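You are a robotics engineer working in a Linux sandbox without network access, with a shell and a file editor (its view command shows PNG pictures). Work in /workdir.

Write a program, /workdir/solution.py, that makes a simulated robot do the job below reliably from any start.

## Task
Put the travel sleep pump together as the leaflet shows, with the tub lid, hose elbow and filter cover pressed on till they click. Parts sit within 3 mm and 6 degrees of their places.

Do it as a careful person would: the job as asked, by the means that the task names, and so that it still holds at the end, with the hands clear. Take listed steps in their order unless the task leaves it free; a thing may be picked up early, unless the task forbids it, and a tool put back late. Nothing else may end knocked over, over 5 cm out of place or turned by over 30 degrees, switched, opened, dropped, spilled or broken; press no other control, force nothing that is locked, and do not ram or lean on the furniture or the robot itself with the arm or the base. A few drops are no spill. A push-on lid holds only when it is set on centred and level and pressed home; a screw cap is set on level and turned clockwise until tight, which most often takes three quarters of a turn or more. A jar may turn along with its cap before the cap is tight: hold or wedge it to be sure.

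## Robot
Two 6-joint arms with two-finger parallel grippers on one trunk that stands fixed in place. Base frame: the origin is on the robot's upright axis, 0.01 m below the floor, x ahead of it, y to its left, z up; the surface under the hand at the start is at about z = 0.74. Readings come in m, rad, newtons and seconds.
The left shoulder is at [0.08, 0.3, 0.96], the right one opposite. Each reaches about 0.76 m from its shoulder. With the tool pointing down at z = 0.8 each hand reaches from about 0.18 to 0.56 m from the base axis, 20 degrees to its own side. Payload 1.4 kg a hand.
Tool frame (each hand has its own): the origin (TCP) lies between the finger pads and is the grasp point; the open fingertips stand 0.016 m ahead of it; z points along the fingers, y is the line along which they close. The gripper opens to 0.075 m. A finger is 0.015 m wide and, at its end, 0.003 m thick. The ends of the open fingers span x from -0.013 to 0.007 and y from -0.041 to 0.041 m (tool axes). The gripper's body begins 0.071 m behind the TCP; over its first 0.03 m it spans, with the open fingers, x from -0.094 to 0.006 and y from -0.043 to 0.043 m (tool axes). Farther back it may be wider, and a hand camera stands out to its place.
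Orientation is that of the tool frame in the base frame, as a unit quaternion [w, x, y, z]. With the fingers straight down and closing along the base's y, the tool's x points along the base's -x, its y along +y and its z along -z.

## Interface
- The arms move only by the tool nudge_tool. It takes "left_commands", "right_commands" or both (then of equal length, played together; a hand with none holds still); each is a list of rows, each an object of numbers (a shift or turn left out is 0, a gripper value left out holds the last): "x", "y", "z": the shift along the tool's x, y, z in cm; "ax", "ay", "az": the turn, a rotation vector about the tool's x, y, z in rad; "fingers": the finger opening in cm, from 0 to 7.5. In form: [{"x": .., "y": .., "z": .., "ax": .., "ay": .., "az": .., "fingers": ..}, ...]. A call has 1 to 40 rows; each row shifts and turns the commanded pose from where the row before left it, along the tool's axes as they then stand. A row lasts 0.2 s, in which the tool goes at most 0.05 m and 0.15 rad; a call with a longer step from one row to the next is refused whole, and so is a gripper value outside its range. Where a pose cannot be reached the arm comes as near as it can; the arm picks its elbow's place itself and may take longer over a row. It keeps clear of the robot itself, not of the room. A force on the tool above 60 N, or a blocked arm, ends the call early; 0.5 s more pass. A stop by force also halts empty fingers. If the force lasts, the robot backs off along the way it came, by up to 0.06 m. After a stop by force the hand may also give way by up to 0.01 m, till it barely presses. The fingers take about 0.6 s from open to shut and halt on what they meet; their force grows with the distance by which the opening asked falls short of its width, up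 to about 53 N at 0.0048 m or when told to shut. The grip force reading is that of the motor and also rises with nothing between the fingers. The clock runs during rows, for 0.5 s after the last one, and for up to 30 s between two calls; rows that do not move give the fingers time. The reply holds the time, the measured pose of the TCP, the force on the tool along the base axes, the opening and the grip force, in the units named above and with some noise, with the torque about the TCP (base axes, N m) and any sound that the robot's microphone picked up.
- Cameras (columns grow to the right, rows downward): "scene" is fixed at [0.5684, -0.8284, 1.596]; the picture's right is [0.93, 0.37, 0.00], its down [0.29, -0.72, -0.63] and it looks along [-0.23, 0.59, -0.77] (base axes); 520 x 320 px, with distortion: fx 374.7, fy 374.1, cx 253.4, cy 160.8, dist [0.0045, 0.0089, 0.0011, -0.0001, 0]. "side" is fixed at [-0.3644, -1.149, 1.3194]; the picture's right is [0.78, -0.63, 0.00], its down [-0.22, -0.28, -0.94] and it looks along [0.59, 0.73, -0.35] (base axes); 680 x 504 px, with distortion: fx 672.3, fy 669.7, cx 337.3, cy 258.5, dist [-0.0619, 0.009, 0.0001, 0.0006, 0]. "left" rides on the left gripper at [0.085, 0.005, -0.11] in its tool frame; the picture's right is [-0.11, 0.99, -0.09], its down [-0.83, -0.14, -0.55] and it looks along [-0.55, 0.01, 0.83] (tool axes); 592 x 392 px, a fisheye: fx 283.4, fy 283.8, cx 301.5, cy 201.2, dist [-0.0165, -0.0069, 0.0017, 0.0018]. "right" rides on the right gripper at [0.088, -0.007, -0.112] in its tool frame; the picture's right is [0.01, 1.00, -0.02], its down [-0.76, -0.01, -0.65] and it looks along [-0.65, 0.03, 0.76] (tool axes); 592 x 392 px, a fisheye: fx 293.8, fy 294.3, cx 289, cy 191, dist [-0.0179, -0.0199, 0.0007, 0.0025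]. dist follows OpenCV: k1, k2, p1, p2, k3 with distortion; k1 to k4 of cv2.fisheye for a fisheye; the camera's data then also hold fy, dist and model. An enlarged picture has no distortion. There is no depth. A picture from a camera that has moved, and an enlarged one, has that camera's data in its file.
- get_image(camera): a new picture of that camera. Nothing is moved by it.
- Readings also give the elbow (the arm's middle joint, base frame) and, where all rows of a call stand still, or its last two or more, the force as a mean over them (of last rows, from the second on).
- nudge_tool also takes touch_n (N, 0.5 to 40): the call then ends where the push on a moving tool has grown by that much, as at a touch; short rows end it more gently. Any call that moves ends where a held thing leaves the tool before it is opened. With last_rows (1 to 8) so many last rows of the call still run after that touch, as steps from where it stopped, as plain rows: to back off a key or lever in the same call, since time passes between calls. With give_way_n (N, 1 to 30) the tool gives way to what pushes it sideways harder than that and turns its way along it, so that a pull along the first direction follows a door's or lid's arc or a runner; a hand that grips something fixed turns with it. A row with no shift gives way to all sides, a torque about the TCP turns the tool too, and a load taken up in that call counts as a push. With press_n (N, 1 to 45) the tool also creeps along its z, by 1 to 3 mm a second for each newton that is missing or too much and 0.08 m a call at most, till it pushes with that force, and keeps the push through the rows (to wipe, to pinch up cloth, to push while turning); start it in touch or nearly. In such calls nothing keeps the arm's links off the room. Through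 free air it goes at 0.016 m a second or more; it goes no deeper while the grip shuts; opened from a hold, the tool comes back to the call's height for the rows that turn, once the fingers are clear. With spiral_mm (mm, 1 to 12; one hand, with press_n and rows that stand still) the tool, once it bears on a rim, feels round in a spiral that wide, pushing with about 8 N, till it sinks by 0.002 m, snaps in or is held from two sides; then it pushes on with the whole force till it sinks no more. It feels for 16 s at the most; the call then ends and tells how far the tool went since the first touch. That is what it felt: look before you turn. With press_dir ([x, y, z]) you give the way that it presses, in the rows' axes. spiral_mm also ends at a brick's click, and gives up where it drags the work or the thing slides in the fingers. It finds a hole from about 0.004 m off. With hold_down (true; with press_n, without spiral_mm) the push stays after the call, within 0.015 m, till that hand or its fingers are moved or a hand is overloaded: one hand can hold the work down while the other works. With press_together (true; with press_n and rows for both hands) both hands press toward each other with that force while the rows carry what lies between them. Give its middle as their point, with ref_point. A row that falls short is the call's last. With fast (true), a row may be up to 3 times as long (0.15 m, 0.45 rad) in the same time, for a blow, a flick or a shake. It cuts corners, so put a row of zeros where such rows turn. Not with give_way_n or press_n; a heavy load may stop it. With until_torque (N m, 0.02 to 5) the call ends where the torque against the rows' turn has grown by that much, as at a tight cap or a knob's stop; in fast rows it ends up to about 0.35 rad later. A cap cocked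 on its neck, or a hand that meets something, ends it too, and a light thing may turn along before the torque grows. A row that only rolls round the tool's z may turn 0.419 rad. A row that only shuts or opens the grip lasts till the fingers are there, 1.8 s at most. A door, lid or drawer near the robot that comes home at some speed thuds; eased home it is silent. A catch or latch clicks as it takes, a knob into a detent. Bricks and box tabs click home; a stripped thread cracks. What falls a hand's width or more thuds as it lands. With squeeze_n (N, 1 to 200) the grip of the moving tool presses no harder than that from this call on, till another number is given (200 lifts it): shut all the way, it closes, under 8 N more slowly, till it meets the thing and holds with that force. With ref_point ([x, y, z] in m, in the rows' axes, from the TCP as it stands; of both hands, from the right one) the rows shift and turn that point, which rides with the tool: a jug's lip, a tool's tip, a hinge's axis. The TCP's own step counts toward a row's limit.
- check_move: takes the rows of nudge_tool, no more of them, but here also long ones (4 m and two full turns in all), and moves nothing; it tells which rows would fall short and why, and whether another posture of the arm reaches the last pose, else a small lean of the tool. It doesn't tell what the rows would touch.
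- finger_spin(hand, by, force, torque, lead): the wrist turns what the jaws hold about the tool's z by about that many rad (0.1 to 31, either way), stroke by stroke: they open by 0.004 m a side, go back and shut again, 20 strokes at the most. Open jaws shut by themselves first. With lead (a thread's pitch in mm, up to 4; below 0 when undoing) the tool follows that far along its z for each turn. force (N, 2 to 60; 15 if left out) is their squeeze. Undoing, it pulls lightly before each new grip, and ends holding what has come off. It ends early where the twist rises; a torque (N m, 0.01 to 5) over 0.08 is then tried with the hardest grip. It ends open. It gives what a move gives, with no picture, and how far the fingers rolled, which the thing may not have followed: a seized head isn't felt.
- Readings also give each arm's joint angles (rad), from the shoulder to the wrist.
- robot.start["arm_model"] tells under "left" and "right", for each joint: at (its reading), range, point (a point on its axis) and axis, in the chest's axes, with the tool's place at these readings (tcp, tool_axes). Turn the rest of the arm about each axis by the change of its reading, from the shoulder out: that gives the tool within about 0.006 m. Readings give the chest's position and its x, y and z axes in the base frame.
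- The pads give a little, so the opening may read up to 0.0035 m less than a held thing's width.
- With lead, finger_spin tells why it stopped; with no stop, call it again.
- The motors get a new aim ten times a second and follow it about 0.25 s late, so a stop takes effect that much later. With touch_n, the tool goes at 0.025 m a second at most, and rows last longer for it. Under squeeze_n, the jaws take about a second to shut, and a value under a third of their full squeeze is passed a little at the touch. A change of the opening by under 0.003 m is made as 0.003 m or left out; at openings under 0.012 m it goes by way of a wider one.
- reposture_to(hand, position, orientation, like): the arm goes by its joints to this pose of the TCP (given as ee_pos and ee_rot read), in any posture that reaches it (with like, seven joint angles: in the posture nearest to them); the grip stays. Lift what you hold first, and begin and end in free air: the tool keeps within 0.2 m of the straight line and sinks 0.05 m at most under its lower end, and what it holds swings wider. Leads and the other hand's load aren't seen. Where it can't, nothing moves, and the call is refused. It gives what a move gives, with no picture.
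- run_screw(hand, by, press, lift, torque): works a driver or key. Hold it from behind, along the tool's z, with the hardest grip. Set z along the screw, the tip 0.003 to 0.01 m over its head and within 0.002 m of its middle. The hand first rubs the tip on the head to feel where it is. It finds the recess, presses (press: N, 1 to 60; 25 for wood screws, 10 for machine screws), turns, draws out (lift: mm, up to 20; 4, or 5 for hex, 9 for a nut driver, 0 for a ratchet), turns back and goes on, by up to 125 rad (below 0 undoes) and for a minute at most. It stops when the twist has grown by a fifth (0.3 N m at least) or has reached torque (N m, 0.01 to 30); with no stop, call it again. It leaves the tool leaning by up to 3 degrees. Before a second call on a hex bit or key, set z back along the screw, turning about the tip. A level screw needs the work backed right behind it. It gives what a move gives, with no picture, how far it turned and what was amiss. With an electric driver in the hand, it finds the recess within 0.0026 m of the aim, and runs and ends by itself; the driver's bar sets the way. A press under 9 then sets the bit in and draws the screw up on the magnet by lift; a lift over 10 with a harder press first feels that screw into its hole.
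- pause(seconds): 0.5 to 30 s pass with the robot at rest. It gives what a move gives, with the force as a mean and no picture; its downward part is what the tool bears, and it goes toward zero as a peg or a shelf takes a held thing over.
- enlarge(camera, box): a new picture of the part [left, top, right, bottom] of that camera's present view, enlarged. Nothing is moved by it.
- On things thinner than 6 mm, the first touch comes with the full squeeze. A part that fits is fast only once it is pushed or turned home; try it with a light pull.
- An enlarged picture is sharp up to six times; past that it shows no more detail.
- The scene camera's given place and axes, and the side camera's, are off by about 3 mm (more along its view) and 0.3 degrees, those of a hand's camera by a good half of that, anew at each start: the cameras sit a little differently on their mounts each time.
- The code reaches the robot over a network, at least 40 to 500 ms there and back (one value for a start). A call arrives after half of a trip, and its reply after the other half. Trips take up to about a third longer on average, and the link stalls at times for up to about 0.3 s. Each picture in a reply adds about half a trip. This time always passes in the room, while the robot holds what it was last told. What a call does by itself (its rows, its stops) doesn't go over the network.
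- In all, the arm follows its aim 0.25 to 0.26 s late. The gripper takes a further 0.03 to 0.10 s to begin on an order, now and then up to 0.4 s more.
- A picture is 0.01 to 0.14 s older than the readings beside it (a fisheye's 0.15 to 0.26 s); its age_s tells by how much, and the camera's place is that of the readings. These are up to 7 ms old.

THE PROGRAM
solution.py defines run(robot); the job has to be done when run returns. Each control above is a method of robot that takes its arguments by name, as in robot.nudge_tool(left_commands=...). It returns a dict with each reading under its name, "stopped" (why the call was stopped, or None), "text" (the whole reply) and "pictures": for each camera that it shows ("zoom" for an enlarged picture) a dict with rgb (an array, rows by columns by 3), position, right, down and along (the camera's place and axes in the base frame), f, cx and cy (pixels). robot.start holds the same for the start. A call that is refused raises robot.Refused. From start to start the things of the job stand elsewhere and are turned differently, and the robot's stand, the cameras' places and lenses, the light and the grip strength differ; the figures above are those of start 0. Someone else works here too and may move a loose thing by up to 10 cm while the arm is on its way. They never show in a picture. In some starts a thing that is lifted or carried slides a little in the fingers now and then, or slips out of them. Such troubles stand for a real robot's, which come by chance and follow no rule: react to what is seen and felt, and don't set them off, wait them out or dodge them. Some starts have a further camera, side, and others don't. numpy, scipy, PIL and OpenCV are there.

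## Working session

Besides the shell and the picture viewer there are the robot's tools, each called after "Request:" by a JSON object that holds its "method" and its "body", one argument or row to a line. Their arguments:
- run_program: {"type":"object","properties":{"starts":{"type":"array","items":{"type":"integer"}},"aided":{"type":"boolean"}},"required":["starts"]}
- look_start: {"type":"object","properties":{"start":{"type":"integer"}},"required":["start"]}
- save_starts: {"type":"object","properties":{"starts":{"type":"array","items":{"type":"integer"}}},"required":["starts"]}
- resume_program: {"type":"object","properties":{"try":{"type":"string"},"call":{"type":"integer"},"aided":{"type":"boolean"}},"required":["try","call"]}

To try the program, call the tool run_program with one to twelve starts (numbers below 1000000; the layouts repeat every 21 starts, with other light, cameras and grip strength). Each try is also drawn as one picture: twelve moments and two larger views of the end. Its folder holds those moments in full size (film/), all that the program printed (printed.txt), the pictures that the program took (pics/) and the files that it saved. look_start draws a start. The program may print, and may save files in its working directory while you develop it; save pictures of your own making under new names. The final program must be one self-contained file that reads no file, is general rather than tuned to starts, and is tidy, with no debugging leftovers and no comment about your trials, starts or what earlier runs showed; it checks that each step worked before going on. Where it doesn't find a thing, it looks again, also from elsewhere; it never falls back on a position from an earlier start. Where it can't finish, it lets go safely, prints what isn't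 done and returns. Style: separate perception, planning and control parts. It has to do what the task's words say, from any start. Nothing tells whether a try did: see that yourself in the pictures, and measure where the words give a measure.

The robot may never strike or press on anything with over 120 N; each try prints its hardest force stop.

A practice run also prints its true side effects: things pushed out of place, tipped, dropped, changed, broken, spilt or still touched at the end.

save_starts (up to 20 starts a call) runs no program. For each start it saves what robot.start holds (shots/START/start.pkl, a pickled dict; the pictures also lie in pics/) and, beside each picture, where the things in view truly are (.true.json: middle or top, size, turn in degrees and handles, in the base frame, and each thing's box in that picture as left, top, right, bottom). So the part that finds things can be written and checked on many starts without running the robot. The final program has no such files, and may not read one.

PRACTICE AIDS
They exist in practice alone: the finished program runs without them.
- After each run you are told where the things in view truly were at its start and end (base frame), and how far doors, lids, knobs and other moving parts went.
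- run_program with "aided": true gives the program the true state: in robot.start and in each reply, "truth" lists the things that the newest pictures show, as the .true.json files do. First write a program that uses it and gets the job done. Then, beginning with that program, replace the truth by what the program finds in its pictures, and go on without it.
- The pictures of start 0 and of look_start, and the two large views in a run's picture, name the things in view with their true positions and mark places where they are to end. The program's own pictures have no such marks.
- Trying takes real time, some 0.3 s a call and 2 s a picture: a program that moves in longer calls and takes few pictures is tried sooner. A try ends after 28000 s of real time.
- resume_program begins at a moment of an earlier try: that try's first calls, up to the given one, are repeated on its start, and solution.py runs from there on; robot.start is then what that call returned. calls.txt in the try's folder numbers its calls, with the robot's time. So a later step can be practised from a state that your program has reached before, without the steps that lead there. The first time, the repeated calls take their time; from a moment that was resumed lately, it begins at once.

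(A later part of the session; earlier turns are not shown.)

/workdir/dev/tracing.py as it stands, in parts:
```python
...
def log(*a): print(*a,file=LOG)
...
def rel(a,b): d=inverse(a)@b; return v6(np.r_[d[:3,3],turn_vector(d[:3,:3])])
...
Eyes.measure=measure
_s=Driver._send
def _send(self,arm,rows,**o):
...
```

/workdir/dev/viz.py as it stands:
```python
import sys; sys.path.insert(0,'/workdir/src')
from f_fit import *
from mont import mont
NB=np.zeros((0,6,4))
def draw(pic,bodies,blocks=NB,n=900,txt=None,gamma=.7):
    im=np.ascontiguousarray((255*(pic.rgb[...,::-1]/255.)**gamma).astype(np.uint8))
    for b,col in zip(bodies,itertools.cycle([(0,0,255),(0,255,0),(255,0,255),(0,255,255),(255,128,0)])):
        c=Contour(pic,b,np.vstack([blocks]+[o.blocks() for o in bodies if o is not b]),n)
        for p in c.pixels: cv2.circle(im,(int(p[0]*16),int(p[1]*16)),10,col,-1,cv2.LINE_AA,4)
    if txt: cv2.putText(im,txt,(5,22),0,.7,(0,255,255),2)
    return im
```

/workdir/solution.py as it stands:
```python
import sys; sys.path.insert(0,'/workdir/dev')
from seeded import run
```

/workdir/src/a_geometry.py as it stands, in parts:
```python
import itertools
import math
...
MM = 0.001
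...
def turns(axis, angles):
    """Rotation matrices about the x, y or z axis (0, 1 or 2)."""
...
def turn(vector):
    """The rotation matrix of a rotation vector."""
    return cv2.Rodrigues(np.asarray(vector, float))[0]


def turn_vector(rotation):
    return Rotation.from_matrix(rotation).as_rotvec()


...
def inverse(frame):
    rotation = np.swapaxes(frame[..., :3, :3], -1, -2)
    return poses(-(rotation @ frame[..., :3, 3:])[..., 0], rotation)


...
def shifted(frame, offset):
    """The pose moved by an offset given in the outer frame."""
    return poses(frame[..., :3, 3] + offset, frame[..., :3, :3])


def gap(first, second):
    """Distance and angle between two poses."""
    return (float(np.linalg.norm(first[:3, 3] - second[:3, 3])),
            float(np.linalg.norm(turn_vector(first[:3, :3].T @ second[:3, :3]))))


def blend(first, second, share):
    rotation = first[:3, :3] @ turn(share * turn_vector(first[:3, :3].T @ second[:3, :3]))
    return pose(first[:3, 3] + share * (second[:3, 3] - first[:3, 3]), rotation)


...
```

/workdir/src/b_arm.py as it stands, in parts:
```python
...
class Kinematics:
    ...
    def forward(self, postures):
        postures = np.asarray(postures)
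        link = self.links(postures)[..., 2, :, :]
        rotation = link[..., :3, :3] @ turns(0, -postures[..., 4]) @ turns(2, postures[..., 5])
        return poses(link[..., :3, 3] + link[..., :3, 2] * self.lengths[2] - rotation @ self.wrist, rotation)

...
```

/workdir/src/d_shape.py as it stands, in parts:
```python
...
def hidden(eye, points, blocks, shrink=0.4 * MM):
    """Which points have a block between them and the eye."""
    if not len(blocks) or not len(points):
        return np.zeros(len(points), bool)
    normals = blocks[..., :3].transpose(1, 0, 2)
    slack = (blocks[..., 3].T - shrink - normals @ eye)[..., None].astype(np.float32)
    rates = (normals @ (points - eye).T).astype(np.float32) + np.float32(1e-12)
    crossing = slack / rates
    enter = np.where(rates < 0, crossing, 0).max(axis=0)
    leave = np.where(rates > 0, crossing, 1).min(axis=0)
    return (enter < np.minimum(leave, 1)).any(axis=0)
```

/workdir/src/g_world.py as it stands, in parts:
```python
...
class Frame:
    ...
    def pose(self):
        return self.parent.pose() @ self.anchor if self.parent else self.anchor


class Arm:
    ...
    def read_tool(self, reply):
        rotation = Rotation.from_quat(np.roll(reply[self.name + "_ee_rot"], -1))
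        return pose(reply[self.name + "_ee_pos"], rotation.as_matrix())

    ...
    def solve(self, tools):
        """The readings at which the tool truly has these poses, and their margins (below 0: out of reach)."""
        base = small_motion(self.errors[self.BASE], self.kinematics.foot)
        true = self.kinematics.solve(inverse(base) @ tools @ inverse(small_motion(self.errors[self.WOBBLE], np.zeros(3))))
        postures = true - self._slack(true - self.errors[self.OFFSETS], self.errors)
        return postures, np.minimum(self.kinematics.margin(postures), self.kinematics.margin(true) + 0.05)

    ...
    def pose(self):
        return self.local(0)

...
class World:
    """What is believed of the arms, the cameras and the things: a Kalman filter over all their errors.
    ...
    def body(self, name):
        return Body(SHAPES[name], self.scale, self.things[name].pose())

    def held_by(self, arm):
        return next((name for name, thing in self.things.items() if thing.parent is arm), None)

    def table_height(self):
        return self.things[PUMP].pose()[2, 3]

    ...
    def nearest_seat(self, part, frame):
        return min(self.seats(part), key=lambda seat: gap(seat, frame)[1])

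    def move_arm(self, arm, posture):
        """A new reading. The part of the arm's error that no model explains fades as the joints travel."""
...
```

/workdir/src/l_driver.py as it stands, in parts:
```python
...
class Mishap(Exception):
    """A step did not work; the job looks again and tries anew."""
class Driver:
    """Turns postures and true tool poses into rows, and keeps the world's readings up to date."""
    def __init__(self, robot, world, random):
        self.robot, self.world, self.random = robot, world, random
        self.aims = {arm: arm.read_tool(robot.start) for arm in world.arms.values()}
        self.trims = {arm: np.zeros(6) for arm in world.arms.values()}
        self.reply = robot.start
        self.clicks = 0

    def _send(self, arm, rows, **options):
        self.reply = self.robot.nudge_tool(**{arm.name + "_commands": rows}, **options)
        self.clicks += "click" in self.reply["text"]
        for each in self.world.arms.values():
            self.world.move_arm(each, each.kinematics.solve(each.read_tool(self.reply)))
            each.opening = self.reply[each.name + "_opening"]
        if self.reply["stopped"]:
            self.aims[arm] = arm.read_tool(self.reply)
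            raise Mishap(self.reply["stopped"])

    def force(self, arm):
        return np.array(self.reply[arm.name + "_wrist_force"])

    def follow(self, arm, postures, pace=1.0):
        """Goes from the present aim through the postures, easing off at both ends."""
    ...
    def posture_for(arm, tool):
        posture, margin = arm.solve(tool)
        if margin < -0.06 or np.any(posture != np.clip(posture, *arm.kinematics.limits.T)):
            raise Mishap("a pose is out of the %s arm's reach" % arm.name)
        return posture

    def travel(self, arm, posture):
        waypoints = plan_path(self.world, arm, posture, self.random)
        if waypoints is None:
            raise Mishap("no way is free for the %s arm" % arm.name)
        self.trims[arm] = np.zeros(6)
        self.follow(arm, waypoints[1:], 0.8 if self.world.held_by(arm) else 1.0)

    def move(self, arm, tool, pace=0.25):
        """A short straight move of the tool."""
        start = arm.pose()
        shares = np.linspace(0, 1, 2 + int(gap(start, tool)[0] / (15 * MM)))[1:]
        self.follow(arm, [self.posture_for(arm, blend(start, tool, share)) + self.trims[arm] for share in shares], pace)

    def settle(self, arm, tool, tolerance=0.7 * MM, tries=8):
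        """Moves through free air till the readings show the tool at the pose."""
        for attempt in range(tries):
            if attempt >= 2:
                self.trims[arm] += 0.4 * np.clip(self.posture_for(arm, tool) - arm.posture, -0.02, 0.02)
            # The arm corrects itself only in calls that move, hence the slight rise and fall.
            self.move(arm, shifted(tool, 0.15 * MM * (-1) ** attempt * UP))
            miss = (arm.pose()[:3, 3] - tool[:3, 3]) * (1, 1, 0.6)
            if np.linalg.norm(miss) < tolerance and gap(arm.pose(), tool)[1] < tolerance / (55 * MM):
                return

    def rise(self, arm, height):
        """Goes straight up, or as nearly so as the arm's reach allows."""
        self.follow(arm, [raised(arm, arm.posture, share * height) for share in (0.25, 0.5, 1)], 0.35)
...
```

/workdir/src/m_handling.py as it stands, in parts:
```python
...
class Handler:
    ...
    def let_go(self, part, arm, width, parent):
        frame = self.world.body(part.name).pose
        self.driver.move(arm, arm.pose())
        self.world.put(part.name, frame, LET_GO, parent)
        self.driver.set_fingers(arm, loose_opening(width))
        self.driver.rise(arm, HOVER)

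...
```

View /workdir/runs/014_start2/film.png

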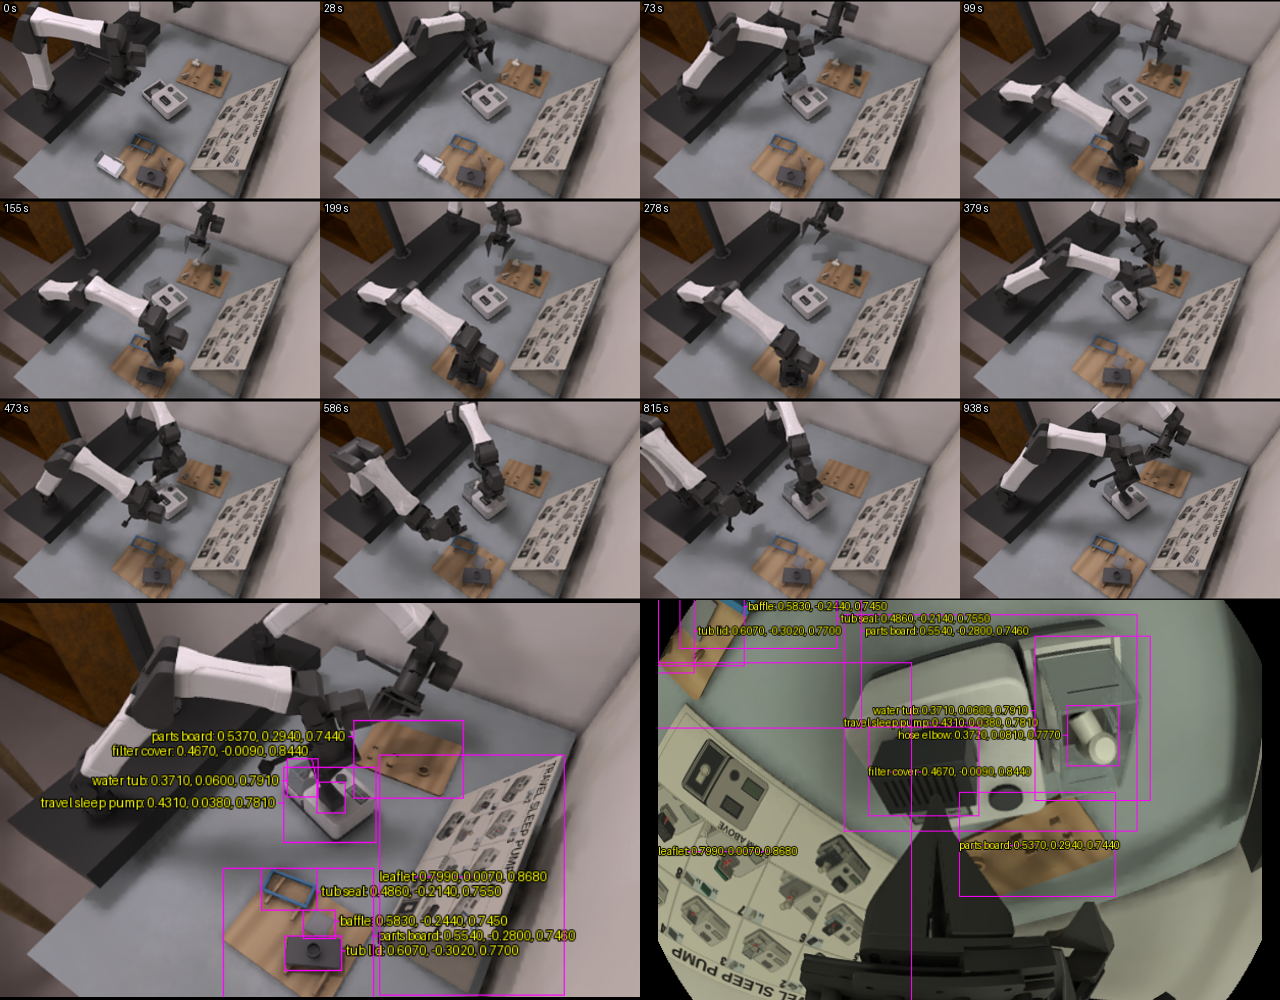

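```bash
cd /workdir && awk '(NR>=352 && NR<=387) || (NR>=430 && NR<=445) || (NR>=494 && NR<=514)' runs/014_start2/trace.txt | sed 's/_send//; s/err\[[^]]*\]//' | cut -c1-120
```

```text
  fit52 left pump sup 0.84 shown 0.31 [0.4 -0.5 -0.3|-0.3 -0.0 -0.0] 
  fit53 scene pump sup 0.81 shown 0.49 [-0.3 0.1 0.2|0.1 0.1 0.1] 
  fit54 left pleated filter sup 0.75 shown 0.58 [0.1 -0.1 -0.2|-0.2 0.0 -0.1] 
  fit55 scene pleated filter sup 0.74 shown 0.54 [0.4 -0.0 -0.3|0.0 -0.3 0.0] 
t568 l  n6 z128.0  0.9° F[ 3 -2  0] o5.2 seat[3.2 -1.6 14.3|-0.8 -0.3 -0.2] 
t569 l  n2 z128.0  0.9° F[ 3 -3  1] o5.2 seat[3.2 -1.6 14.3|-0.8 -0.3 -0.2] 
t570 l  n2 z129.2  0.8° F[-8  7 -2] o5.2 seat[0.9 -1.0 15.5|-0.5 0.1 -0.2] 
t571 l  n2 z129.5  1.1° F[-6  5 -2] o5.2 seat[0.4 -0.6 15.8|-0.5 0.1 -0.2] 
  fit56 left pump sup 0.85 shown 0.29 [0.2 0.1 -0.2|-0.1 0.1 -0.1] 
  fit57 scene pump sup 0.80 shown 0.45 [-0.2 -0.1 0.2|0.1 0.1 0.1] 
  fit58 left pleated filter sup 0.76 shown 0.58 [-0.3 0.1 0.3|0.0 0.2 0.0] 
  fit59 scene pleated filter sup 0.81 shown 0.51 [0.4 -0.2 -0.3|-0.1 -0.2 0.1] 
t573 l  n2 z127.5  1.0° F[-6  5 -1] o5.2 seat[-0.1 -1.1 13.7|-0.5 -0.0 -0.2] 
t574 l  n2 z127.5  1.0° F[-6  5 -1] o5.2 seat[-0.1 -1.1 13.7|-0.5 -0.0 -0.2] 
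t575 l  n2 z125.1  0.8° F[ 8 -7  0] o5.2 seat[0.7 -0.7 11.3|-0.1 -0.1 -0.1] 
t576 l  n2 z127.1  0.8° F[-3  3 -1] o5.2 seat[-0.9 0.3 13.3|0.1 0.2 -0.2] 
t577 l  n2 z126.8  0.9° F[ 4 -3 -1] o5.2 seat[-0.2 -0.1 13.0|-0.0 0.0 -0.2] 
t578 l  n2 z126.8  0.9° F[ 5 -4  0] o5.2 seat[-0.2 -0.1 13.0|-0.0 0.0 -0.2] 
t579 l  n2 z127.0  1.0° F[ 6 -5 -1] o5.2 seat[1.0 -0.5 13.3|-0.1 -0.1 -0.1] 
t580 l  n2 z128.7  0.9° F[-1  0 -2] o5.2 seat[0.3 0.2 14.9|0.0 0.0 -0.1] 
t581 l  n2 z126.8  1.1° F[ 4 -3  0] o5.2 seat[1.1 0.2 13.0|-0.1 -0.2 -0.2] 
t582 l  n3 z123.9  0.9° F[ 7 -5  2] o5.2 seat[0.8 0.2 10.1|0.0 0.0 -0.1] 
t583 l  n3 z122.0  0.9° F[ 2 -2  2] o5.2 seat[0.6 -0.1 8.2|0.0 0.0 -0.1] 
t585 l  n3 z120.6  0.9° F[0 0 2] o5.2 seat[0.4 0.3 6.8|0.0 0.0 -0.1] 
t586 l  n3 z115.4  1.0° F[-6  3 -1] o5.2 seat[-0.1 0.1 1.6|-0.1 -0.1 -0.1] 
t587 l  n2 z114.5  1.1° F[ 4 -2  1] o5.2 seat[0.1 0.5 0.7|-0.2 -0.1 -0.1] 
t588 l  n2 z114.5  1.1° F[ 2 -3  1] o5.2 seat[0.1 0.5 0.7|-0.2 -0.1 -0.1] 
t589 l  n2 z114.0  1.0° F[ 0 -1  3] o5.2 seat[-0.0 0.1 0.2|-0.1 -0.1 -0.1] 
t590 l  n2 z114.6  0.9° F[-2  2 -1] o5.2 seat[-0.1 0.5 0.8|-0.1 -0.1 -0.1] 
t591 l <set_fingers<let_go n3 z115.4  0.9° F[-2  2  0] o12.2  
t594 l <rise n8 z157.8  0.4° F[-6  5 -1] o12.2  
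  fit60 left pump sup 0.87 shown 0.28 [-0.1 -0.1 -0.1|-0.0 -0.0 -0.0] 
  fit61 scene pump sup 0.81 shown 0.49 [-0.1 0.1 0.2|0.1 0.0 0.1] 
  fit62 left pleated filter sup 0.72 shown 0.91 [-1.0 0.2 8.6|-2.2 -5.4 0.2] 
  fit63 scene pleated filter sup 0.32 shown 0.86 [-0.2 0.9 1.0|0.6 1.9 -0.2] REJECT
##   seat error pleated filter True [-1.0 0.3 8.2|0.4 5.5 0.1]
  fit77 scene coarse filter sup 0.84 shown 0.72 [-0.1 0.3 0.0|-0.3 0.1 0.1] 
t657 l  n2 z134.4  1.0° F[-4  1 -1] o42.2 seat[0.1 0.1 15.7|0.3 -0.1 0.0] 
t658 l  n2 z135.0  0.8° F[-6  2  0] o42.2 seat[1.8 0.7 16.4|0.1 -0.4 0.1] 
t659 l  n2 z133.3  0.9° F[-4  2  0] o42.2 seat[0.3 -0.0 14.6|0.1 -0.2 -0.1] 
t660 l  n3 z131.9  0.9° F[1 0 1] o42.2 seat[-0.6 0.4 13.3|0.1 0.0 -0.0] 
t662 l  n3 z129.7  0.9° F[-1  1  1] o42.2 seat[0.4 0.0 11.0|0.1 -0.1 0.0] 
t663 l  n3 z126.9  0.9° F[-4  2  2] o42.2 seat[-0.0 -0.2 8.2|0.1 -0.1 0.0] 
t664 l  n2 z126.6  0.9° F[-4  2  3] o42.2 seat[0.0 0.1 7.9|0.2 -0.0 -0.0] 
t665 l  n2 z124.8  0.7° F[2 1 3] o42.2 seat[0.4 -0.2 6.1|-0.0 -0.2 -0.1] 
t666 l  n2 z126.3  0.8° F[-6  3 -1] o42.2 seat[0.5 -1.0 7.6|-0.0 -0.0 -0.1] 
t668 l <set_fingers<let_go n3 z125.4  0.9° F[0 0 0] o49.2  
t670 l <rise n9 z167.7  0.9° F[ 0  0 -2] o49.2  
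  fit78 scene pump sup 0.81 shown 0.47 [0.0 -0.0 -0.0|-0.0 0.0 -0.0] 
  fit79 left coarse filter sup 0.84 shown 0.60 [-0.6 -1.1 2.4|0.4 -0.3 0.2] 
  fit80 scene coarse filter sup 0.76 shown 0.83 [0.6 0.5 0.2|-0.5 0.1 -0.1] 
##   seat error coarse filter True [0.5 -0.5 8.6|0.2 -0.4 0.1]
t732 l  n3 z133.0  1.2° F[ 2 -1  1] o34.8 seat[0.1 -0.5 30.7|-0.2 0.1 0.2] 
t734 l  n3 z130.0  1.3° F[-1  0  0] o34.8 seat[1.0 -0.6 27.7|-0.1 0.0 -0.1] 
t735 l  n3 z128.5  1.2° F[ 1 -1  1] o34.8 seat[0.7 -0.6 26.2|-0.1 0.1 0.0] 
t736 l  n3 z125.8  1.2° F[1 0 2] o34.8 seat[0.4 0.2 23.5|-0.0 0.2 -0.1] 
t737 l  n3 z122.3  1.2° F[-2  2  0] o34.8 seat[-0.3 0.7 19.9|-0.0 0.2 -0.1] 
t738 l  n3 z119.1  1.2° F[0 0 1] o34.8 seat[0.3 0.7 16.8|-0.0 0.2 -0.1] 
t740 l  n3 z116.2  1.1° F[1 0 1] o34.8 seat[0.3 0.2 13.9|-0.0 0.3 0.0] 
t741 l  n3 z111.9  1.3° F[-5  3  0] o34.8 seat[0.8 -0.4 9.6|-0.2 0.1 0.1] 
t742 l  n3 z109.8  1.2° F[-4  5  0] o34.8 seat[1.0 0.8 7.5|-0.1 0.0 0.0] 
t743 l  n3 z108.3  1.2° F[0 0 2] o34.8 seat[0.3 0.6 6.0|-0.1 0.3 0.0] 
t745 l  n3 z105.1  1.1° F[ 1 -1  4] o34.8 seat[0.1 1.0 2.7|-0.0 0.3 0.0] 
t746 l  n2 z104.6  1.1° F[ 1 -1  3] o34.8 seat[0.1 0.9 2.2|-0.0 0.3 0.0] 
t747 l  n2 z103.5  1.1° F[0 1 4] o34.8 seat[0.3 0.8 1.2|-0.0 0.3 0.0] 
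t748 l  n2 z103.1  1.1° F[-4  4  3] o34.8 seat[0.5 1.2 0.7|-0.0 0.3 -0.1] 
t749 l  n2 z104.1  1.1° F[ 4 -2  2] o34.8 seat[0.7 2.0 1.8|0.0 0.4 -0.1] 
t750 l <set_fingers<let_go n3 z105.8  0.9° F[0 1 0] o41.8  
t753 l <rise n9 z144.9  0.6° F[ 1  0 -1] o41.8  
  fit95 scene pump sup 0.84 shown 0.43 [0.1 -0.3 0.2|0.0 -0.0 -0.0] 
  fit96 left filter cover sup 0.91 shown 0.53 [1.0 0.2 0.9|-1.6 0.3 0.7] 
  fit97 scene filter cover sup 0.74 shown 0.37 [-0.1 0.9 -0.3|-0.6 -0.7 0.2] 
##   seat error filter cover True [-0.4 0.9 1.9|1.7 0.9 0.8]
```

```bash
cd /workdir && grep -n "stopped" runs/014_start2/trace.txt | cut -c1-260; grep " l _send" runs/014_start2/trace.txt | awk 'NR%12==0' | sed 's/_send//' | cut -c1-90 | head -20; ls -l --time-style=full-iso runs/009_start*/printed.txt | awk '{print $7,$9}'; sed -n 1,12p runs/014_start2/calls.txt | cut -c1-200
```

```text
42:t74 r _send n2 z95.1 err[0. 0. 0.] 0.0° F[2 4 6] o2.7 seat[-1.8 3.5 29.7|0.6 0.6 -0.3] stopped in row 2 (right hand): the held thing left the tool; the commanded pose is now the measured one
43:## MISHAP stopped in row 2 (right hand): the held thing left the tool; the commanded pose is now the measured one
t361 l <set_fingers<pick n3 z151.6 err[-1.104  0.338  1.718] 0.7° F[2 0 1] o75.0  
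t379 l  n2 z25.6 err[-2.822  1.815  1.865] 0.7° F[-1  0  3] o67.0  
t402 l  n2 z41.7 err[-0.777  3.393 -0.692] 1.2° F[0 0 2] o45.8  
t430 l  n2 z59.8 err[-2.213  2.126  0.129] 0.5° F[0 0 1] o46.7  
t452 l  n6 z141.9 err[-0.749  2.629 -1.043] 1.3° F[0 1 1] o25.5 seat[1.4 -2.9 18.0|-1.1 0.
t465 l  n2 z140.6 err[-2.496  1.186 -2.68 ] 0.7° F[-2  2 -1] o25.5 seat[-0.6 1.1 16.7|0.2 
t484 l <set_fingers<push n3 z166.3 err[-2.941  2.434 -3.155] 0.6° F[ 0  0 -2] o50.5  
t505 l <push_down n2 z130.5 err[-2.915  1.925 -1.494] 0.6° F[-2  2  1] o0.0  
t538 l <set_fingers<pick n3 z84.8 err[0.367 1.97  0.129] 0.7° F[1 1 0] o25.9  
t553 l  n2 z39.6 err[-1.789  3.441 -0.927] 1.0° F[-1  1  0] o25.9  
t574 l  n2 z127.5 err[-0.88   1.781 -1.916] 1.0° F[-6  5 -1] o5.2 seat[-0.1 -1.1 13.7|-0.5
t587 l  n2 z114.5 err[-1.504  1.35  -2.866] 1.1° F[ 4 -2  1] o5.2 seat[0.1 0.5 0.7|-0.2 -0
t623 l <set_fingers<pick n3 z91.9 err[ 1.486 -1.473 -0.21 ] 0.6° F[-5  2 -1] o63.0  
t649 l <travel n1 z144.6 err[-1.197  1.479 -5.995] 1.1° F[ 4 -2 -1] o42.2 seat[-2.5 1.1 26
t664 l  n2 z126.6 err[-1.841  1.115 -0.521] 0.9° F[-4  2  3] o42.2 seat[0.0 0.1 7.9|0.2 -0
t695 l  n2 z57.9 err[0.511 1.732 2.643] 1.0° F[-6 -2  0] o55.0  
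t710 l <set_fingers<pick n3 z31.0 err[-0.314  2.505  0.817] 0.9° F[-4 -2  0] o34.8  
t731 l  n2 z134.3 err[-2.538  1.284 -4.422] 1.3° F[ 5 -5  0] o34.8 seat[0.2 -0.4 32.0|-0.2
t746 l  n2 z104.6 err[-3.132  0.316 -0.244] 1.1° F[ 1 -1  3] o34.8 seat[0.1 0.9 2.2|-0.0 0
t782 l  n2 z130.7 err[-2.795  0.237 -1.934] 0.9° F[0 0 1] o55.5  
14:23:31.284155743 runs/009_start105/printed.txt
14:22:58.849329144 runs/009_start106/printed.txt
14:23:33.046399178 runs/009_start107/printed.txt
14:23:16.194170430 runs/009_start108/printed.txt
14:23:00.412820462 runs/009_start110/printed.txt
14:23:02.275717085 runs/009_start111/printed.txt
14:23:37.742399376 runs/009_start113/printed.txt
14:22:59.565365026 runs/009_start116/printed.txt
1 0.1 s enlarge
2 0.3 s enlarge
3 0.6 s enlarge
4 0.8 s enlarge
5 5.0 s nudge_tool
6 5.1 s enlarge
7 9.7 s nudge_tool
8 9.8 s enlarge
9 13.0 s nudge_tool
10 13.1 s enlarge
11 16.6 s nudge_tool
12 16.7 s enlarge
```

```bash
cd /workdir && awk 'NR>=36 && NR<=62' runs/014_start2/trace.txt | sed 's/_send//' | cut -c1-130; python - <<'E'
import pickle
L=pickle.load(open('runs/006_start0/log.pkl','rb'))
print(L[0].keys())
s=pickle.load(open('shots/0/start.pkl','rb')); print([k for k in s]); print(s['text'][:1500])
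E
grep -rl "commanded" runs/*/printed.txt | head
```

```text
  fit10 left pump sup 0.72 shown 0.58 [-4.4 -0.4 -0.8|0.1 0.6 -0.4] 
  fit11 scene pump sup 0.81 shown 0.56 [1.2 0.2 0.2|0.0 0.0 0.2] 
  fit12 left water tub sup 0.73 shown 0.54 [10.7 -12.6 5.7|-1.9 -6.6 -0.3] 
  fit13 scene water tub sup 0.77 shown 0.72 [-0.5 1.6 -0.3|0.4 0.2 -0.1] 
t70 r  n8 z107.8 err[ 1.585 -6.741 13.669] 3.0° F[-6 -2 20] o13.8 seat[-5.5 7.8 43.0|1.8 2.3 -0.4] 
t73 r  n7 z105.9 err[ 0.768 -7.303 12.055] 2.5° F[-4  4 20] o14.9 seat[-4.5 8.5 40.9|1.6 1.8 -0.6] 
t74 r  n2 z95.1 err[0. 0. 0.] 0.0° F[2 4 6] o2.7 seat[-1.8 3.5 29.7|0.6 0.6 -0.3] stopped in row 2 (right hand): the held thing le
## MISHAP stopped in row 2 (right hand): the held thing left the tool; the commanded pose is now the measured one
t76 r  n2 z94.3 err[0.658 0.375 3.591] 0.3° F[-4 -4  9] o2.7 seat[-1.3 3.2 28.8|0.7 0.3 -0.3] 
t77 r <set_fingers<let_go n3 z90.9 err[-0.442 -1.025  0.191] 0.4° F[-1  0  2] o12.6  
t79 r <rise n9 z130.7 err[-1.122 -1.071 -5.244] 0.7° F[ 1  1 -2] o12.6  
## baffle 1 right w3.4 short 22.0 cost 2.4 tcp [-2.643  0.    42.94 ] z [ 3.023  0.    -9.532]
t88 l <travel n24 z132.4 err[-3.27   1.926 -0.189] 1.1° F[-1 -1  2] o75.0  
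t89 r <set_fingers<pick n3 z132.1 err[-0.622 -0.771 -3.844] 0.6° F[-1 -2 -1] o74.9  
t94 r <travel n20 z92.5 err[-3.637 -0.498 -3.393] 0.8° F[0 0 2] o74.9  
t97 r <set_fingers<pick n3 z90.2 err[-3.437 -0.998 -5.693] 0.8° F[3 0 1] o22.9  
t99 r  n7 z74.2 err[-2.605 -1.103 -3.44 ] 0.8° F[-3  0  1] o22.9  
t100 r  n2 z74.2 err[-2.603 -1.1   -3.14 ] 0.8° F[-4  1  2] o22.9  
t101 r  n2 z73.8 err[-1.439 -1.146 -5.168] 0.9° F[3 1 1] o22.9  
t102 r  n2 z71.5 err[-2.575 -0.322 -8.544] 0.9° F[8 0 0] o22.9  
t103 r  n2 z74.7 err[-1.404  0.239 -8.008] 0.7° F[ 4  0 -2] o22.9  
t104 r  n2 z75.2 err[-1.571  0.663 -8.283] 0.8° F[ 0  0 -1] o22.9  
t105 r  n2 z77.3 err[-0.557  0.222 -7.359] 0.7° F[-2 -1 -2] o22.9  
t108 r  n8 z58.7 err[-2.638 -0.583 -3.418] 0.7° F[-5  0  1] o22.9  
t109 r  n2 z58.7 err[-2.64  -0.58  -3.117] 0.7° F[-4  0  0] o22.9  
t110 r  n2 z57.4 err[-2.756 -1.055 -3.179] 0.6° F[1 0 2] o22.9  
t111 r  n2 z56.2 err[-1.788 -0.304 -3.059] 0.6° F[-8 -1  1] o22.9  
dict_keys(['tag', 'cam', 'pic', 'tool', 'open', 'truth'])
['stopped', 'text', 'clock', 'left_ee_pos', 'left_ee_rot', 'left_wrist_force', 'left_moment', 'left_opening', 'left_grasp_force', 'left_joint angles', 'left_elbow', 'right_ee_pos', 'right_ee_rot', 'right_wrist_force', 'right_moment', 'right_opening', 'right_grasp_force', 'right_joint angles', 'right_elbow', 'chest position', 'chest axes', 'pictures', 'arm_model']
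clock: 0.0
left_ee_pos: [0.3058, 0.2994, 0.9936]
left_ee_rot: [-0.003, 0.002, 1.0, -0.004]
left_wrist_force: [-0.8, 0.3, 1.1]
left_moment: [0.0, 0.02, 0.01]
left_opening: 0.075
left_grasp_force: 0.0
left_joint angles: [-0.002, 0.073, 0.0, 1.698, 1.377, 1.564, -0.005]
left_elbow: [0.0991, 0.3, 1.223]
right_ee_pos: [0.29, -0.3867, 0.9924]
right_ee_rot: [-0.004, -0.002, 1.0, 0.0]
right_wrist_force: [-0.2, 0.0, -0.2]
right_moment: [0.02, 0.03, 0.0]
right_opening: 0.075
right_grasp_force: 0.0
right_joint angles: [-0.304, 0.065, 0.0, 1.71, 1.374, 1.574, -0.309]
right_elbow: [0.0949, -0.311, 1.223]
chest position: [-0.0001, 0.0001, 0.9601]
chest axes: [[1.0, 0.0, 0.0], [0.0, 1.0, 0.0], [0.0, 0.0, 1.0]]
runs/008_start3/printed.txt
runs/010_start0/printed.txt
runs/014_start2/printed.txt
```

```bash
cd /workdir && grep -n " r _send" runs/014_start2/trace.txt | awk 'NR>40 && NR%6==0' | sed 's/_send//' | cut -c1-100 | head -24; grep -h "commanded" runs/008_start3/printed.txt runs/010_start0/printed.txt | cut -c1-400 | head -5
```

```text
75:t157 r <set_fingers<pick n3 z127.6 err[-0.522 -0.88  -4.601] 0.6° F[-5  0 -1] o75.0  
81:t167 r  n2 z80.2 err[-1.206  0.127 -4.488] 0.6° F[-8  0  1] o51.0  
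87:t175 r  n2 z64.4 err[-3.104 -3.759 18.324] 1.2° F[-5  1 31] o50.4  
93:t181 r  n2 z60.7 err[-4.596 -4.877 28.767] 1.9° F[-11   0  44] o50.2  
100:t190 r <rise n12 z91.1 err[-2.591 -1.874 -8.046] 0.7° F[-1  1 -2] o51.0  
108:t210 r  n2 z78.5 err[-3.606 -0.017 -3.291] 0.8° F[ 6 -1  5] o51.0  
114:t218 r  n2 z68.6 err[-3.199  1.798 18.593] 1.8° F[-3 -4 29] o50.7  
120:t225 r  n2 z62.1 err[-4.219  4.849 28.001] 3.0° F[-11  -3  39] o50.5  
126:t231 r  n2 z58.5 err[-7.374 10.203 38.968] 4.7° F[-2 -5 56] o50.0  
135:t250 r  n7 z78.2 err[-2.76   0.33  -3.204] 0.9° F[-7 -1  0] o51.2  
141:t257 r  n7 z63.6 err[-1.595 -0.608  0.156] 0.5° F[1 0 7] o50.9  
147:t263 r  n2 z61.9 err[-1.557 -1.087  6.803] 0.5° F[-8  0 14] o50.8  
153:t269 r  n2 z57.8 err[-3.026 -0.536 14.084] 0.5° F[-2  0 27] o50.6  
160:t282 r <rise n10 z86.6 err[-2.633 -0.681 -9.478] 1.0° F[ 2  0 -1] o49.4  
168:t296 r  n2 z78.8 err[-1.378  0.407 -3.616] 0.5° F[-8  1  0] o48.7  
174:t304 r  n2 z61.9 err[-0.474  0.584  5.788] 0.5° F[ 1 -1 14] o48.5  
180:t310 r  n2 z59.1 err[-0.106  2.542 13.867] 0.9° F[-6  0 24] o48.3  
187:t322 r <set_fingers<run n3 z65.1 err[11.809  7.306 25.475] 3.6° F[-5  0  0] o49.8  
389:t603 r <travel n25 z196.0 err[-10.368  -2.829  -9.408] 4.2° F[-1  0  0] o49.8  
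639:t910 r <travel n15 z165.1 err[-6.071 -0.77  -0.928] 4.1° F[-5 -4 -2] o49.8  
645:t920 r  n2 z148.5 err[-10.407  -4.444   9.753] 3.7° F[-6 -3 17] o0.0  
651:t928 r <push_down n3 z137.8 err[-3.494  1.759 23.09 ] 5.4° F[-7 -5 35] o0.0  
STOP stopped in row 7 (left hand): the arm was blocked (forearm on something outside); the commanded pose is now the measured one
STOP stopped in row 19 (left hand): the arm was blocked (forearm on something outside); the commanded pose is now the measured one
STOP stopped in row 13 (left hand): the force on the tool changed by as much as was asked; the commanded pose now lies on the row's line, as far along as the tool got
STOP stopped in row 6 (left hand): the force on the tool changed by as much as was asked; the commanded pose now lies on the row's line, as far along as the tool got
STOP stopped in row 5 (left hand): the force on the tool passed its limit at 61 N (the readings are from after the stop); the commanded pose is now the measured one
```

```bash
cd /workdir && cat > dev/exp_servo.py <<'E'
from tracing import *
def run(robot):
    rnd=np.random.default_rng(1); w=World(robot.start); d=Driver(robot,w,rnd); a=w.arms['right']; k=a.kinematics
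    def extra(r): return [l for l in r['text'].split('\n') if not l.startswith(('left_','right_','chest','clock'))]
    def err(T): t=a.read_tool(d.reply); return np.r_[(t[:3,3]-T[:3,3])*1e3,gap(t,T)[1]/DEG]
    def rep(T):
        q=np.roll(Rotation.from_matrix(T[:3,:3]).as_quat(),1); t=d.reply['clock']
        d.reply=robot.reposture_to(hand='right',position=T[:3,3].tolist(),orientation=q.tolist(),like=d.reply['right_joint angles']); d.aims[a]=T
        print('repost',err(T),'dt %.1f'%(d.reply['clock']-t),extra(d.reply))
    def rows(tools):
        R=[]
        for tool in tools:
            s=inverse(d.aims[a])@tool; R.append(dict(zip(("x","y","z","ax","ay","az"),map(float,[*s[:3,3]*100,*turn_vector(s[:3,:3])])))); d.aims[a]=tool
        d._send(a,R)
    T0=pose((.4,-.25,.93),turns(1,-.3)@FINGERS_DOWN)
    d.follow(a,[k.solve(T0)]); print('travel',err(T0),extra(d.reply))
    d._send(a,[dict(x=.5,ay=.02)])
    rep(T0)
    for i in range(3): rows([shifted(T0,(-1)**j*1.5e-4*UP) for j in range(8)]); print(err(T0))
    rep(T0); rep(shifted(T0,(0,0,.002)))
    A=np.array([.002,.003,.003,.008,.008,.008])
    for name,n,amp,per in(('plain',1,0,1),('tiny10',10,0,1),('d.5',8,.5,1),('d1',8,1,1),('d2',8,2,1),('d4',8,4,1),('d2x14',14,2,1),('s1',12,1,2),('s2',12,2,2)):
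        E=[]; rnd=np.random.default_rng(1)
        for i in range(10):
            T=pose(T0[:3,3]+rnd.normal(0,.015,3),turn(rnd.normal(0,.03,3))@T0[:3,:3]); q=k.solve(T); S=d.aims[a]
            rows([blend(S,T,s) for s in(.2,.5,.8,.95,1)]+[shifted(k.forward(q+A*amp*(1-j/n)*(-1)**(j//per)),(-1)**j*1e-4*UP) for j in range(n)]+[T]); E.append(np.r_[err(T),np.linalg.norm(d.force(a))])
        print(name,np.sqrt(np.mean(np.square(E),0)).round(2).tolist(),np.abs(E).max(0))
E
echo "import sys; sys.path[:0]=['/workdir/dev']
from exp_servo import run" > solution.py
```

```text
(no output)
```

Request:
{"method": "run_program", "body": {
  "starts": [2,3]
}}

```text
start 2: the program ran to its end; ended at 339 s after 98 calls; force stops 0; side effects: none; picture: runs/015_start2/film.png
truly, at the start (base frame, m): travel sleep pump middle [0.431, 0.038, 0.781], turned 163.0 degrees; water tub middle [0.418, -0.364, 0.773], turned 92.0 degrees; baffle middle [0.601, -0.248, 0.768], turned -30.0 degrees; tub seal middle [0.48, -0.215, 0.755], turned -81.0 degrees; pleated filter middle [0.449, 0.235, 0.758], turned -123.0 degrees; coarse filter middle [0.615, 0.285, 0.758], turned 160.0 degrees; tub lid middle [0.588, -0.316, 0.77], turned -74.0 degrees; hose elbow middle [0.458, 0.359, 0.756], turned 88.0 degrees; filter cover middle [0.586, 0.362, 0.76], turned 110.0 degrees; parts board middle [0.547, -0.281, 0.746], turned -92.0 degrees; parts board middle [0.537, 0.294, 0.744], turned -85.0 degrees
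truly, at the end (base frame, m): travel sleep pump middle [0.431, 0.038, 0.781], turned 163.0 degrees; water tub middle [0.418, -0.364, 0.773], turned 92.0 degrees; baffle middle [0.601, -0.248, 0.768], turned -30.0 degrees; tub seal middle [0.48, -0.215, 0.755], turned -81.0 degrees; pleated filter middle [0.449, 0.235, 0.758], turned -123.0 degrees; coarse filter middle [0.615, 0.285, 0.758], turned 160.0 degrees; tub lid middle [0.588, -0.316, 0.77], turned -74.0 degrees; hose elbow middle [0.458, 0.359, 0.756], turned 88.0 degrees; filter cover middle [0.586, 0.362, 0.76], turned 110.0 degrees; parts board middle [0.547, -0.281, 0.746], turned -92.0 degrees; parts board middle [0.537, 0.294, 0.744], turned -85.0 degrees
travel [-1.3  2.4 -0.6  0.5] ["right joints allow a turn about the tool's z of: [1.92, -2.269]"]
repost [-1.2  0.6  0.1  0.5] dt 0.9 []
[-0.9  0.6  0.2  0.5]
[-0.8  1.3  0.1  0.3]
[-0.8  1.1  0.2  0.3]
repost [-0.8  1.1  0.2  0.3] dt 0.9 []
repost [-0.1  0.8 -0.7  0.3] dt 0.8 []
plain [0.53, 0.4, 0.7, 0.6, 3.83] [1.1 0.8 1.1 0.8 4.6]
tiny10 [0.6, 0.7, 0.59, 0.42, 2.98] [1.1 1.2 0.9 0.6 4.5]
d.5 [1.19, 0.69, 0.47, 0.33, 2.61] [2.8 1.3 0.9 0.6 3.5]
d1 [0.88, 1.08, 0.69, 0.33, 2.15] [1.6 1.9 1.2 0.5 3.6]
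d2 [0.82, 0.57, 1.59, 0.32, 1.99] [1.3 0.9 2.8 0.5 4. ]
d4 [0.62, 1.16, 1.41, 0.44, 3.01] [1.1 1.8 2.  0.6 4.9]
d2x14 [0.85, 1.6, 2.53, 0.45, 2.45] [1.7 2.8 3.3 0.7 4. ]
s1 [0.87, 1.17, 2.31, 0.46, 2.23] [1.7 1.8 3.3 0.6 3.2]
s2 [1.13, 1.01, 1.9, 0.49, 2.56] [1.8 1.7 2.8 0.6 4. ]

start 3: the program ran to its end; ended at 341 s after 98 calls; force stops 0; side effects: none; picture: runs/015_start3/film.png
truly, at the start (base frame, m): travel sleep pump middle [0.429, -0.042, 0.768], turned 176.0 degrees; water tub middle [0.408, 0.198, 0.759], turned 93.0 degrees; baffle middle [0.595, 0.247, 0.754], turned -8.0 degrees; tub seal middle [0.509, 0.292, 0.741], turned 68.0 degrees; pleated filter middle [0.502, -0.341, 0.744], turned -13.0 degrees; coarse filter middle [0.604, -0.253, 0.744], turned 94.0 degrees; tub lid middle [0.587, 0.155, 0.756], turned 70.0 degrees; hose elbow middle [0.651, -0.368, 0.741], turned -30.0 degrees; filter cover middle [0.49, -0.237, 0.746], turned -101.0 degrees; parts board middle [0.546, 0.229, 0.731], turned -108.0 degrees
truly, at the end (base frame, m): travel sleep pump middle [0.429, -0.042, 0.768], turned 176.0 degrees; water tub middle [0.408, 0.198, 0.759], turned 93.0 degrees; baffle middle [0.595, 0.247, 0.754], turned -8.0 degrees; tub seal middle [0.509, 0.292, 0.741], turned 68.0 degrees; pleated filter middle [0.502, -0.341, 0.744], turned -13.0 degrees; coarse filter middle [0.604, -0.253, 0.744], turned 94.0 degrees; tub lid middle [0.587, 0.155, 0.756], turned 70.0 degrees; hose elbow middle [0.651, -0.368, 0.741], turned -30.0 degrees; filter cover middle [0.49, -0.237, 0.746], turned -101.0 degrees; parts board middle [0.593, -0.279, 0.729], turned -87.0 degrees; parts board middle [0.546, 0.229, 0.731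], turned -108.0 degrees
travel [-0.3  0.3 -1.   0.3] ["right joints allow a turn about the tool's z of: [1.92, -2.269]"]
repost [-0.4 -0.6 -0.6  0.2] dt 0.9 []
[-1.2 -0.8 -1.3  0.3]
[-1.2 -0.4 -1.4  0.3]
[-1.2 -0.4 -1.4  0.3]
repost [-1.2 -0.4 -1.4  0.3] dt 0.8 []
repost [ 0.1 -0.1 -1.4  0.1] dt 0.8 []
plain [0.76, 0.45, 0.54, 0.55, 3.65] [1.1 1.  0.8 0.8 5.2]
tiny10 [0.84, 0.47, 0.53, 0.53, 3.06] [1.5 0.8 0.9 0.9 4.7]
d.5 [0.62, 0.85, 0.53, 0.31, 1.74] [1.  1.5 1.1 0.6 3.5]
d1 [0.48, 0.68, 0.66, 0.27, 2.36] [0.7 1.1 0.8 0.4 3.8]
d2 [0.59, 0.45, 1.02, 0.33, 2.6] [1.  1.  2.  0.5 4.1]
d4 [0.65, 0.72, 1.31, 0.39, 3.37] [1.4 1.6 2.  0.6 4.9]
d2x14 [0.79, 1.24, 2.54, 0.46, 2.47] [1.6 2.  3.5 0.7 3.7]
s1 [0.56, 1.13, 2.36, 0.48, 2.42] [1.2 1.6 3.1 0.7 3.3]
s2 [1.22, 0.65, 1.32, 0.55, 3.05] [2.1 1.  2.  0.8 4.4]
```

```bash
cd /workdir && awk '(NR>=154 && NR<=160) || (NR>=182 && NR<=188)' runs/014_start2/trace.txt | sed 's/_send//' | cut -c1-130
```

```text
t270 r  n2 z58.3 err[-2.237 -0.871 16.188] 0.5° F[-7 -1 27] o50.6  
t271 r  n2 z57.0 err[-2.438 -1.075 15.985] 0.7° F[-6  0 28] o50.5  
t272 r  n2 z56.6 err[-2.919 -0.912 16.622] 0.9° F[-5  0 28] o50.6  
t278 r <set_fingers<pick n3 z56.0 err[ 7.881 -0.212 16.322] 2.4° F[-4  0 25] o7.2  
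## MISHAP the fingers closed to 7.2 mm on the tub lid
t279 r <set_fingers<run n3 z55.9 err[-5.319 -6.112 15.922] 2.4° F[-5 -2 29] o48.8  
t282 r <rise n10 z86.6 err[-2.633 -0.681 -9.478] 1.0° F[ 2  0 -1] o49.4  
t312 r  n2 z57.9 err[-1.145  3.353 15.653] 1.3° F[-5  0 27] o48.2  
t313 r  n2 z57.1 err[-1.856  3.876 15.875] 1.5° F[-5 -1 27] o48.3  
t314 r  n2 z56.1 err[-2.191  4.106 16.175] 1.7° F[-6 -1 28] o48.2  
t320 r <set_fingers<pick n3 z56.4 err[ 9.409  5.706 16.675] 2.9° F[-3  2 25] o7.2  
## MISHAP the fingers closed to 7.2 mm on the tub lid
t322 r <set_fingers<run n3 z65.1 err[11.809  7.306 25.475] 3.6° F[-5  0  0] o49.8  
t325 r <rise n11 z96.9 err[-6.368 -2.292 -7.436] 3.6° F[ 0 -1 -3] o49.8  
```

```bash
cd /workdir && python - <<'E'
import re
def sub(f,a,b,n=1):
    s=open(f).read(); assert a in s,(f,a); open(f,'w').write(s.replace(a,b) if n==0 else s.replace(a,b,n))
sub('src/d_shape.py','''    """Which points have a block between them and the eye."""
''','''    """Which points have a block between them and the eye. A camera's own housing hides nothing."""
    blocks = blocks[(blocks[..., :3] @ eye - blocks[..., 3]).max(axis=1) > 20 * MM]
''')
sub('src/l_driver.py','''        self.trims = {arm: np.zeros(6) for arm in world.arms.values()}
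''','')
sub('src/l_driver.py','''    def _send(self, arm, rows, **options):
        self.reply = self.robot.nudge_tool(**{arm.name + "_commands": rows}, **options)
        self.clicks += "click" in self.reply["text"]
        for each in self.world.arms.values():
            self.world.move_arm(each, each.kinematics.solve(each.read_tool(self.reply)))
            each.opening = self.reply[each.name + "_opening"]
        if self.reply["stopped"]:
            self.aims[arm] = arm.read_tool(self.reply)
            raise Mishap(self.reply["stopped"])
''','''    def _note(self, reply):
        self.reply = reply
        self.clicks += "click" in reply["text"]
        for arm in self.world.arms.values():
            self.world.move_arm(arm, arm.kinematics.solve(arm.read_tool(reply)))
            arm.opening = reply[arm.name + "_opening"]

    def _send(self, arm, rows, **options):
        self._note(self.robot.nudge_tool(**{arm.name + "_commands": rows}, **options))
        reason = self.reply["stopped"]
        if reason:
            for each in self.world.arms.values():
                self.rest(each)
            raise Mishap(reason)

    def rest(self, arm):
        """Aims the arm at where it is. Rows count from the aim, which a stop or a grip may shift unseen."""
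        self.aims[arm] = arm.read_tool(self.reply)
        position, orientation, like = (list(self.reply[arm.name + key]) for key in ("_ee_pos", "_ee_rot", "_joint angles"))
        with contextlib.suppress(self.robot.Refused):
            self._note(self.robot.reposture_to(hand=arm.name, position=position, orientation=orientation, like=like))
''')
sub('src/a_geometry.py','import itertools','import contextlib\nimport itertools')
sub('src/l_driver.py','''        self.trims[arm] = np.zeros(6)
''','')
sub('src/l_driver.py',' + self.trims[arm]','',0)
sub('src/l_driver.py','''tolerance=0.7 * MM, tries=8):''','''tolerance=0.8 * MM, tries=5):''')
sub('src/l_driver.py','''            if attempt >= 2:
                self.trims[arm] += 0.4 * np.clip(self.posture_for(arm, tool) - arm.posture, -0.02, 0.02)
''','')
sub('src/l_driver.py','''            if np.linalg.norm(miss) < tolerance and gap(arm.pose(), tool)[1] < tolerance / (55 * MM):
                return
''','''            if np.linalg.norm(miss) < tolerance and gap(arm.pose(), tool)[1] < tolerance / (55 * MM):
                return
            if self.force(arm)[2] > 10:
                raise Mishap("the %s hand met something" % arm.name)
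''')
sub('src/m_handling.py','''        self.driver.move(arm, arm.pose())
''','''        self.driver.rest(arm)
''')
s=open('dev/tracing.py').read()
s=s[:s.index('_s=Driver._send')]+'''_s=Driver._note
def _note(self,r):
        _s(self,r); f=sys._getframe(1); arm=f.f_locals['arm']; who=[]
        while f and len(who)<2:
            if f.f_code.co_name not in('follow','move','_send'): who.append(f.f_code.co_name)
            f=f.f_back
        t=arm.read_tool(r); w=self.world; held=w.held_by(arm); extra=''
        if held and PUMP in w.things:
            p=next(p for p in PARTS if p.name==held); B=w.body(held).pose; S=w.nearest_seat(p,B)
            if gap(S,B)[0]<.1: extra='seat'+rel(S,B)
        snd=[l for l in r['text'].split('\\n') if not l.startswith(('left_','right_','chest','clock')) and 'joints allow' not in l]
        log(f"t{r['clock']:.0f} {arm.name[0]} {'<'.join(who)} z{(arm.pose()[2,3]-(w.table_height() if PUMP in w.things else 0))*1e3:.1f}",'e(%.0f %.0f %.0f)'%tuple((t[:3,3]-self.aims[arm][:3,3])*1e3),'F(%.0f %.0f %.0f)'%tuple(self.force(arm)),f"o{arm.opening*1e3:.1f}",extra,*snd)
Driver._note=_note
'''
open('dev/tracing.py','w').write(s)
E
cat > dev/ed.py <<'E'
def sub(f,a,b,n=1):
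    f=f if '/' in f else __import__('glob').glob(f'/workdir/src/{f}_*.py')[0]
    s=open(f).read(); assert a in s,(f,a); assert n==0 or s.count(a)==1,('many',f,a); open(f,'w').write(s.replace(a,b))
E
echo "import sys,os; os.environ['OPENBLAS_NUM_THREADS']='1'; sys.path[:0]=['/workdir/dev']
import seeded
def run(robot): seeded.run(robot,['tub','baffle','elbow'])" > solution.py
```

```text
(no output)
```

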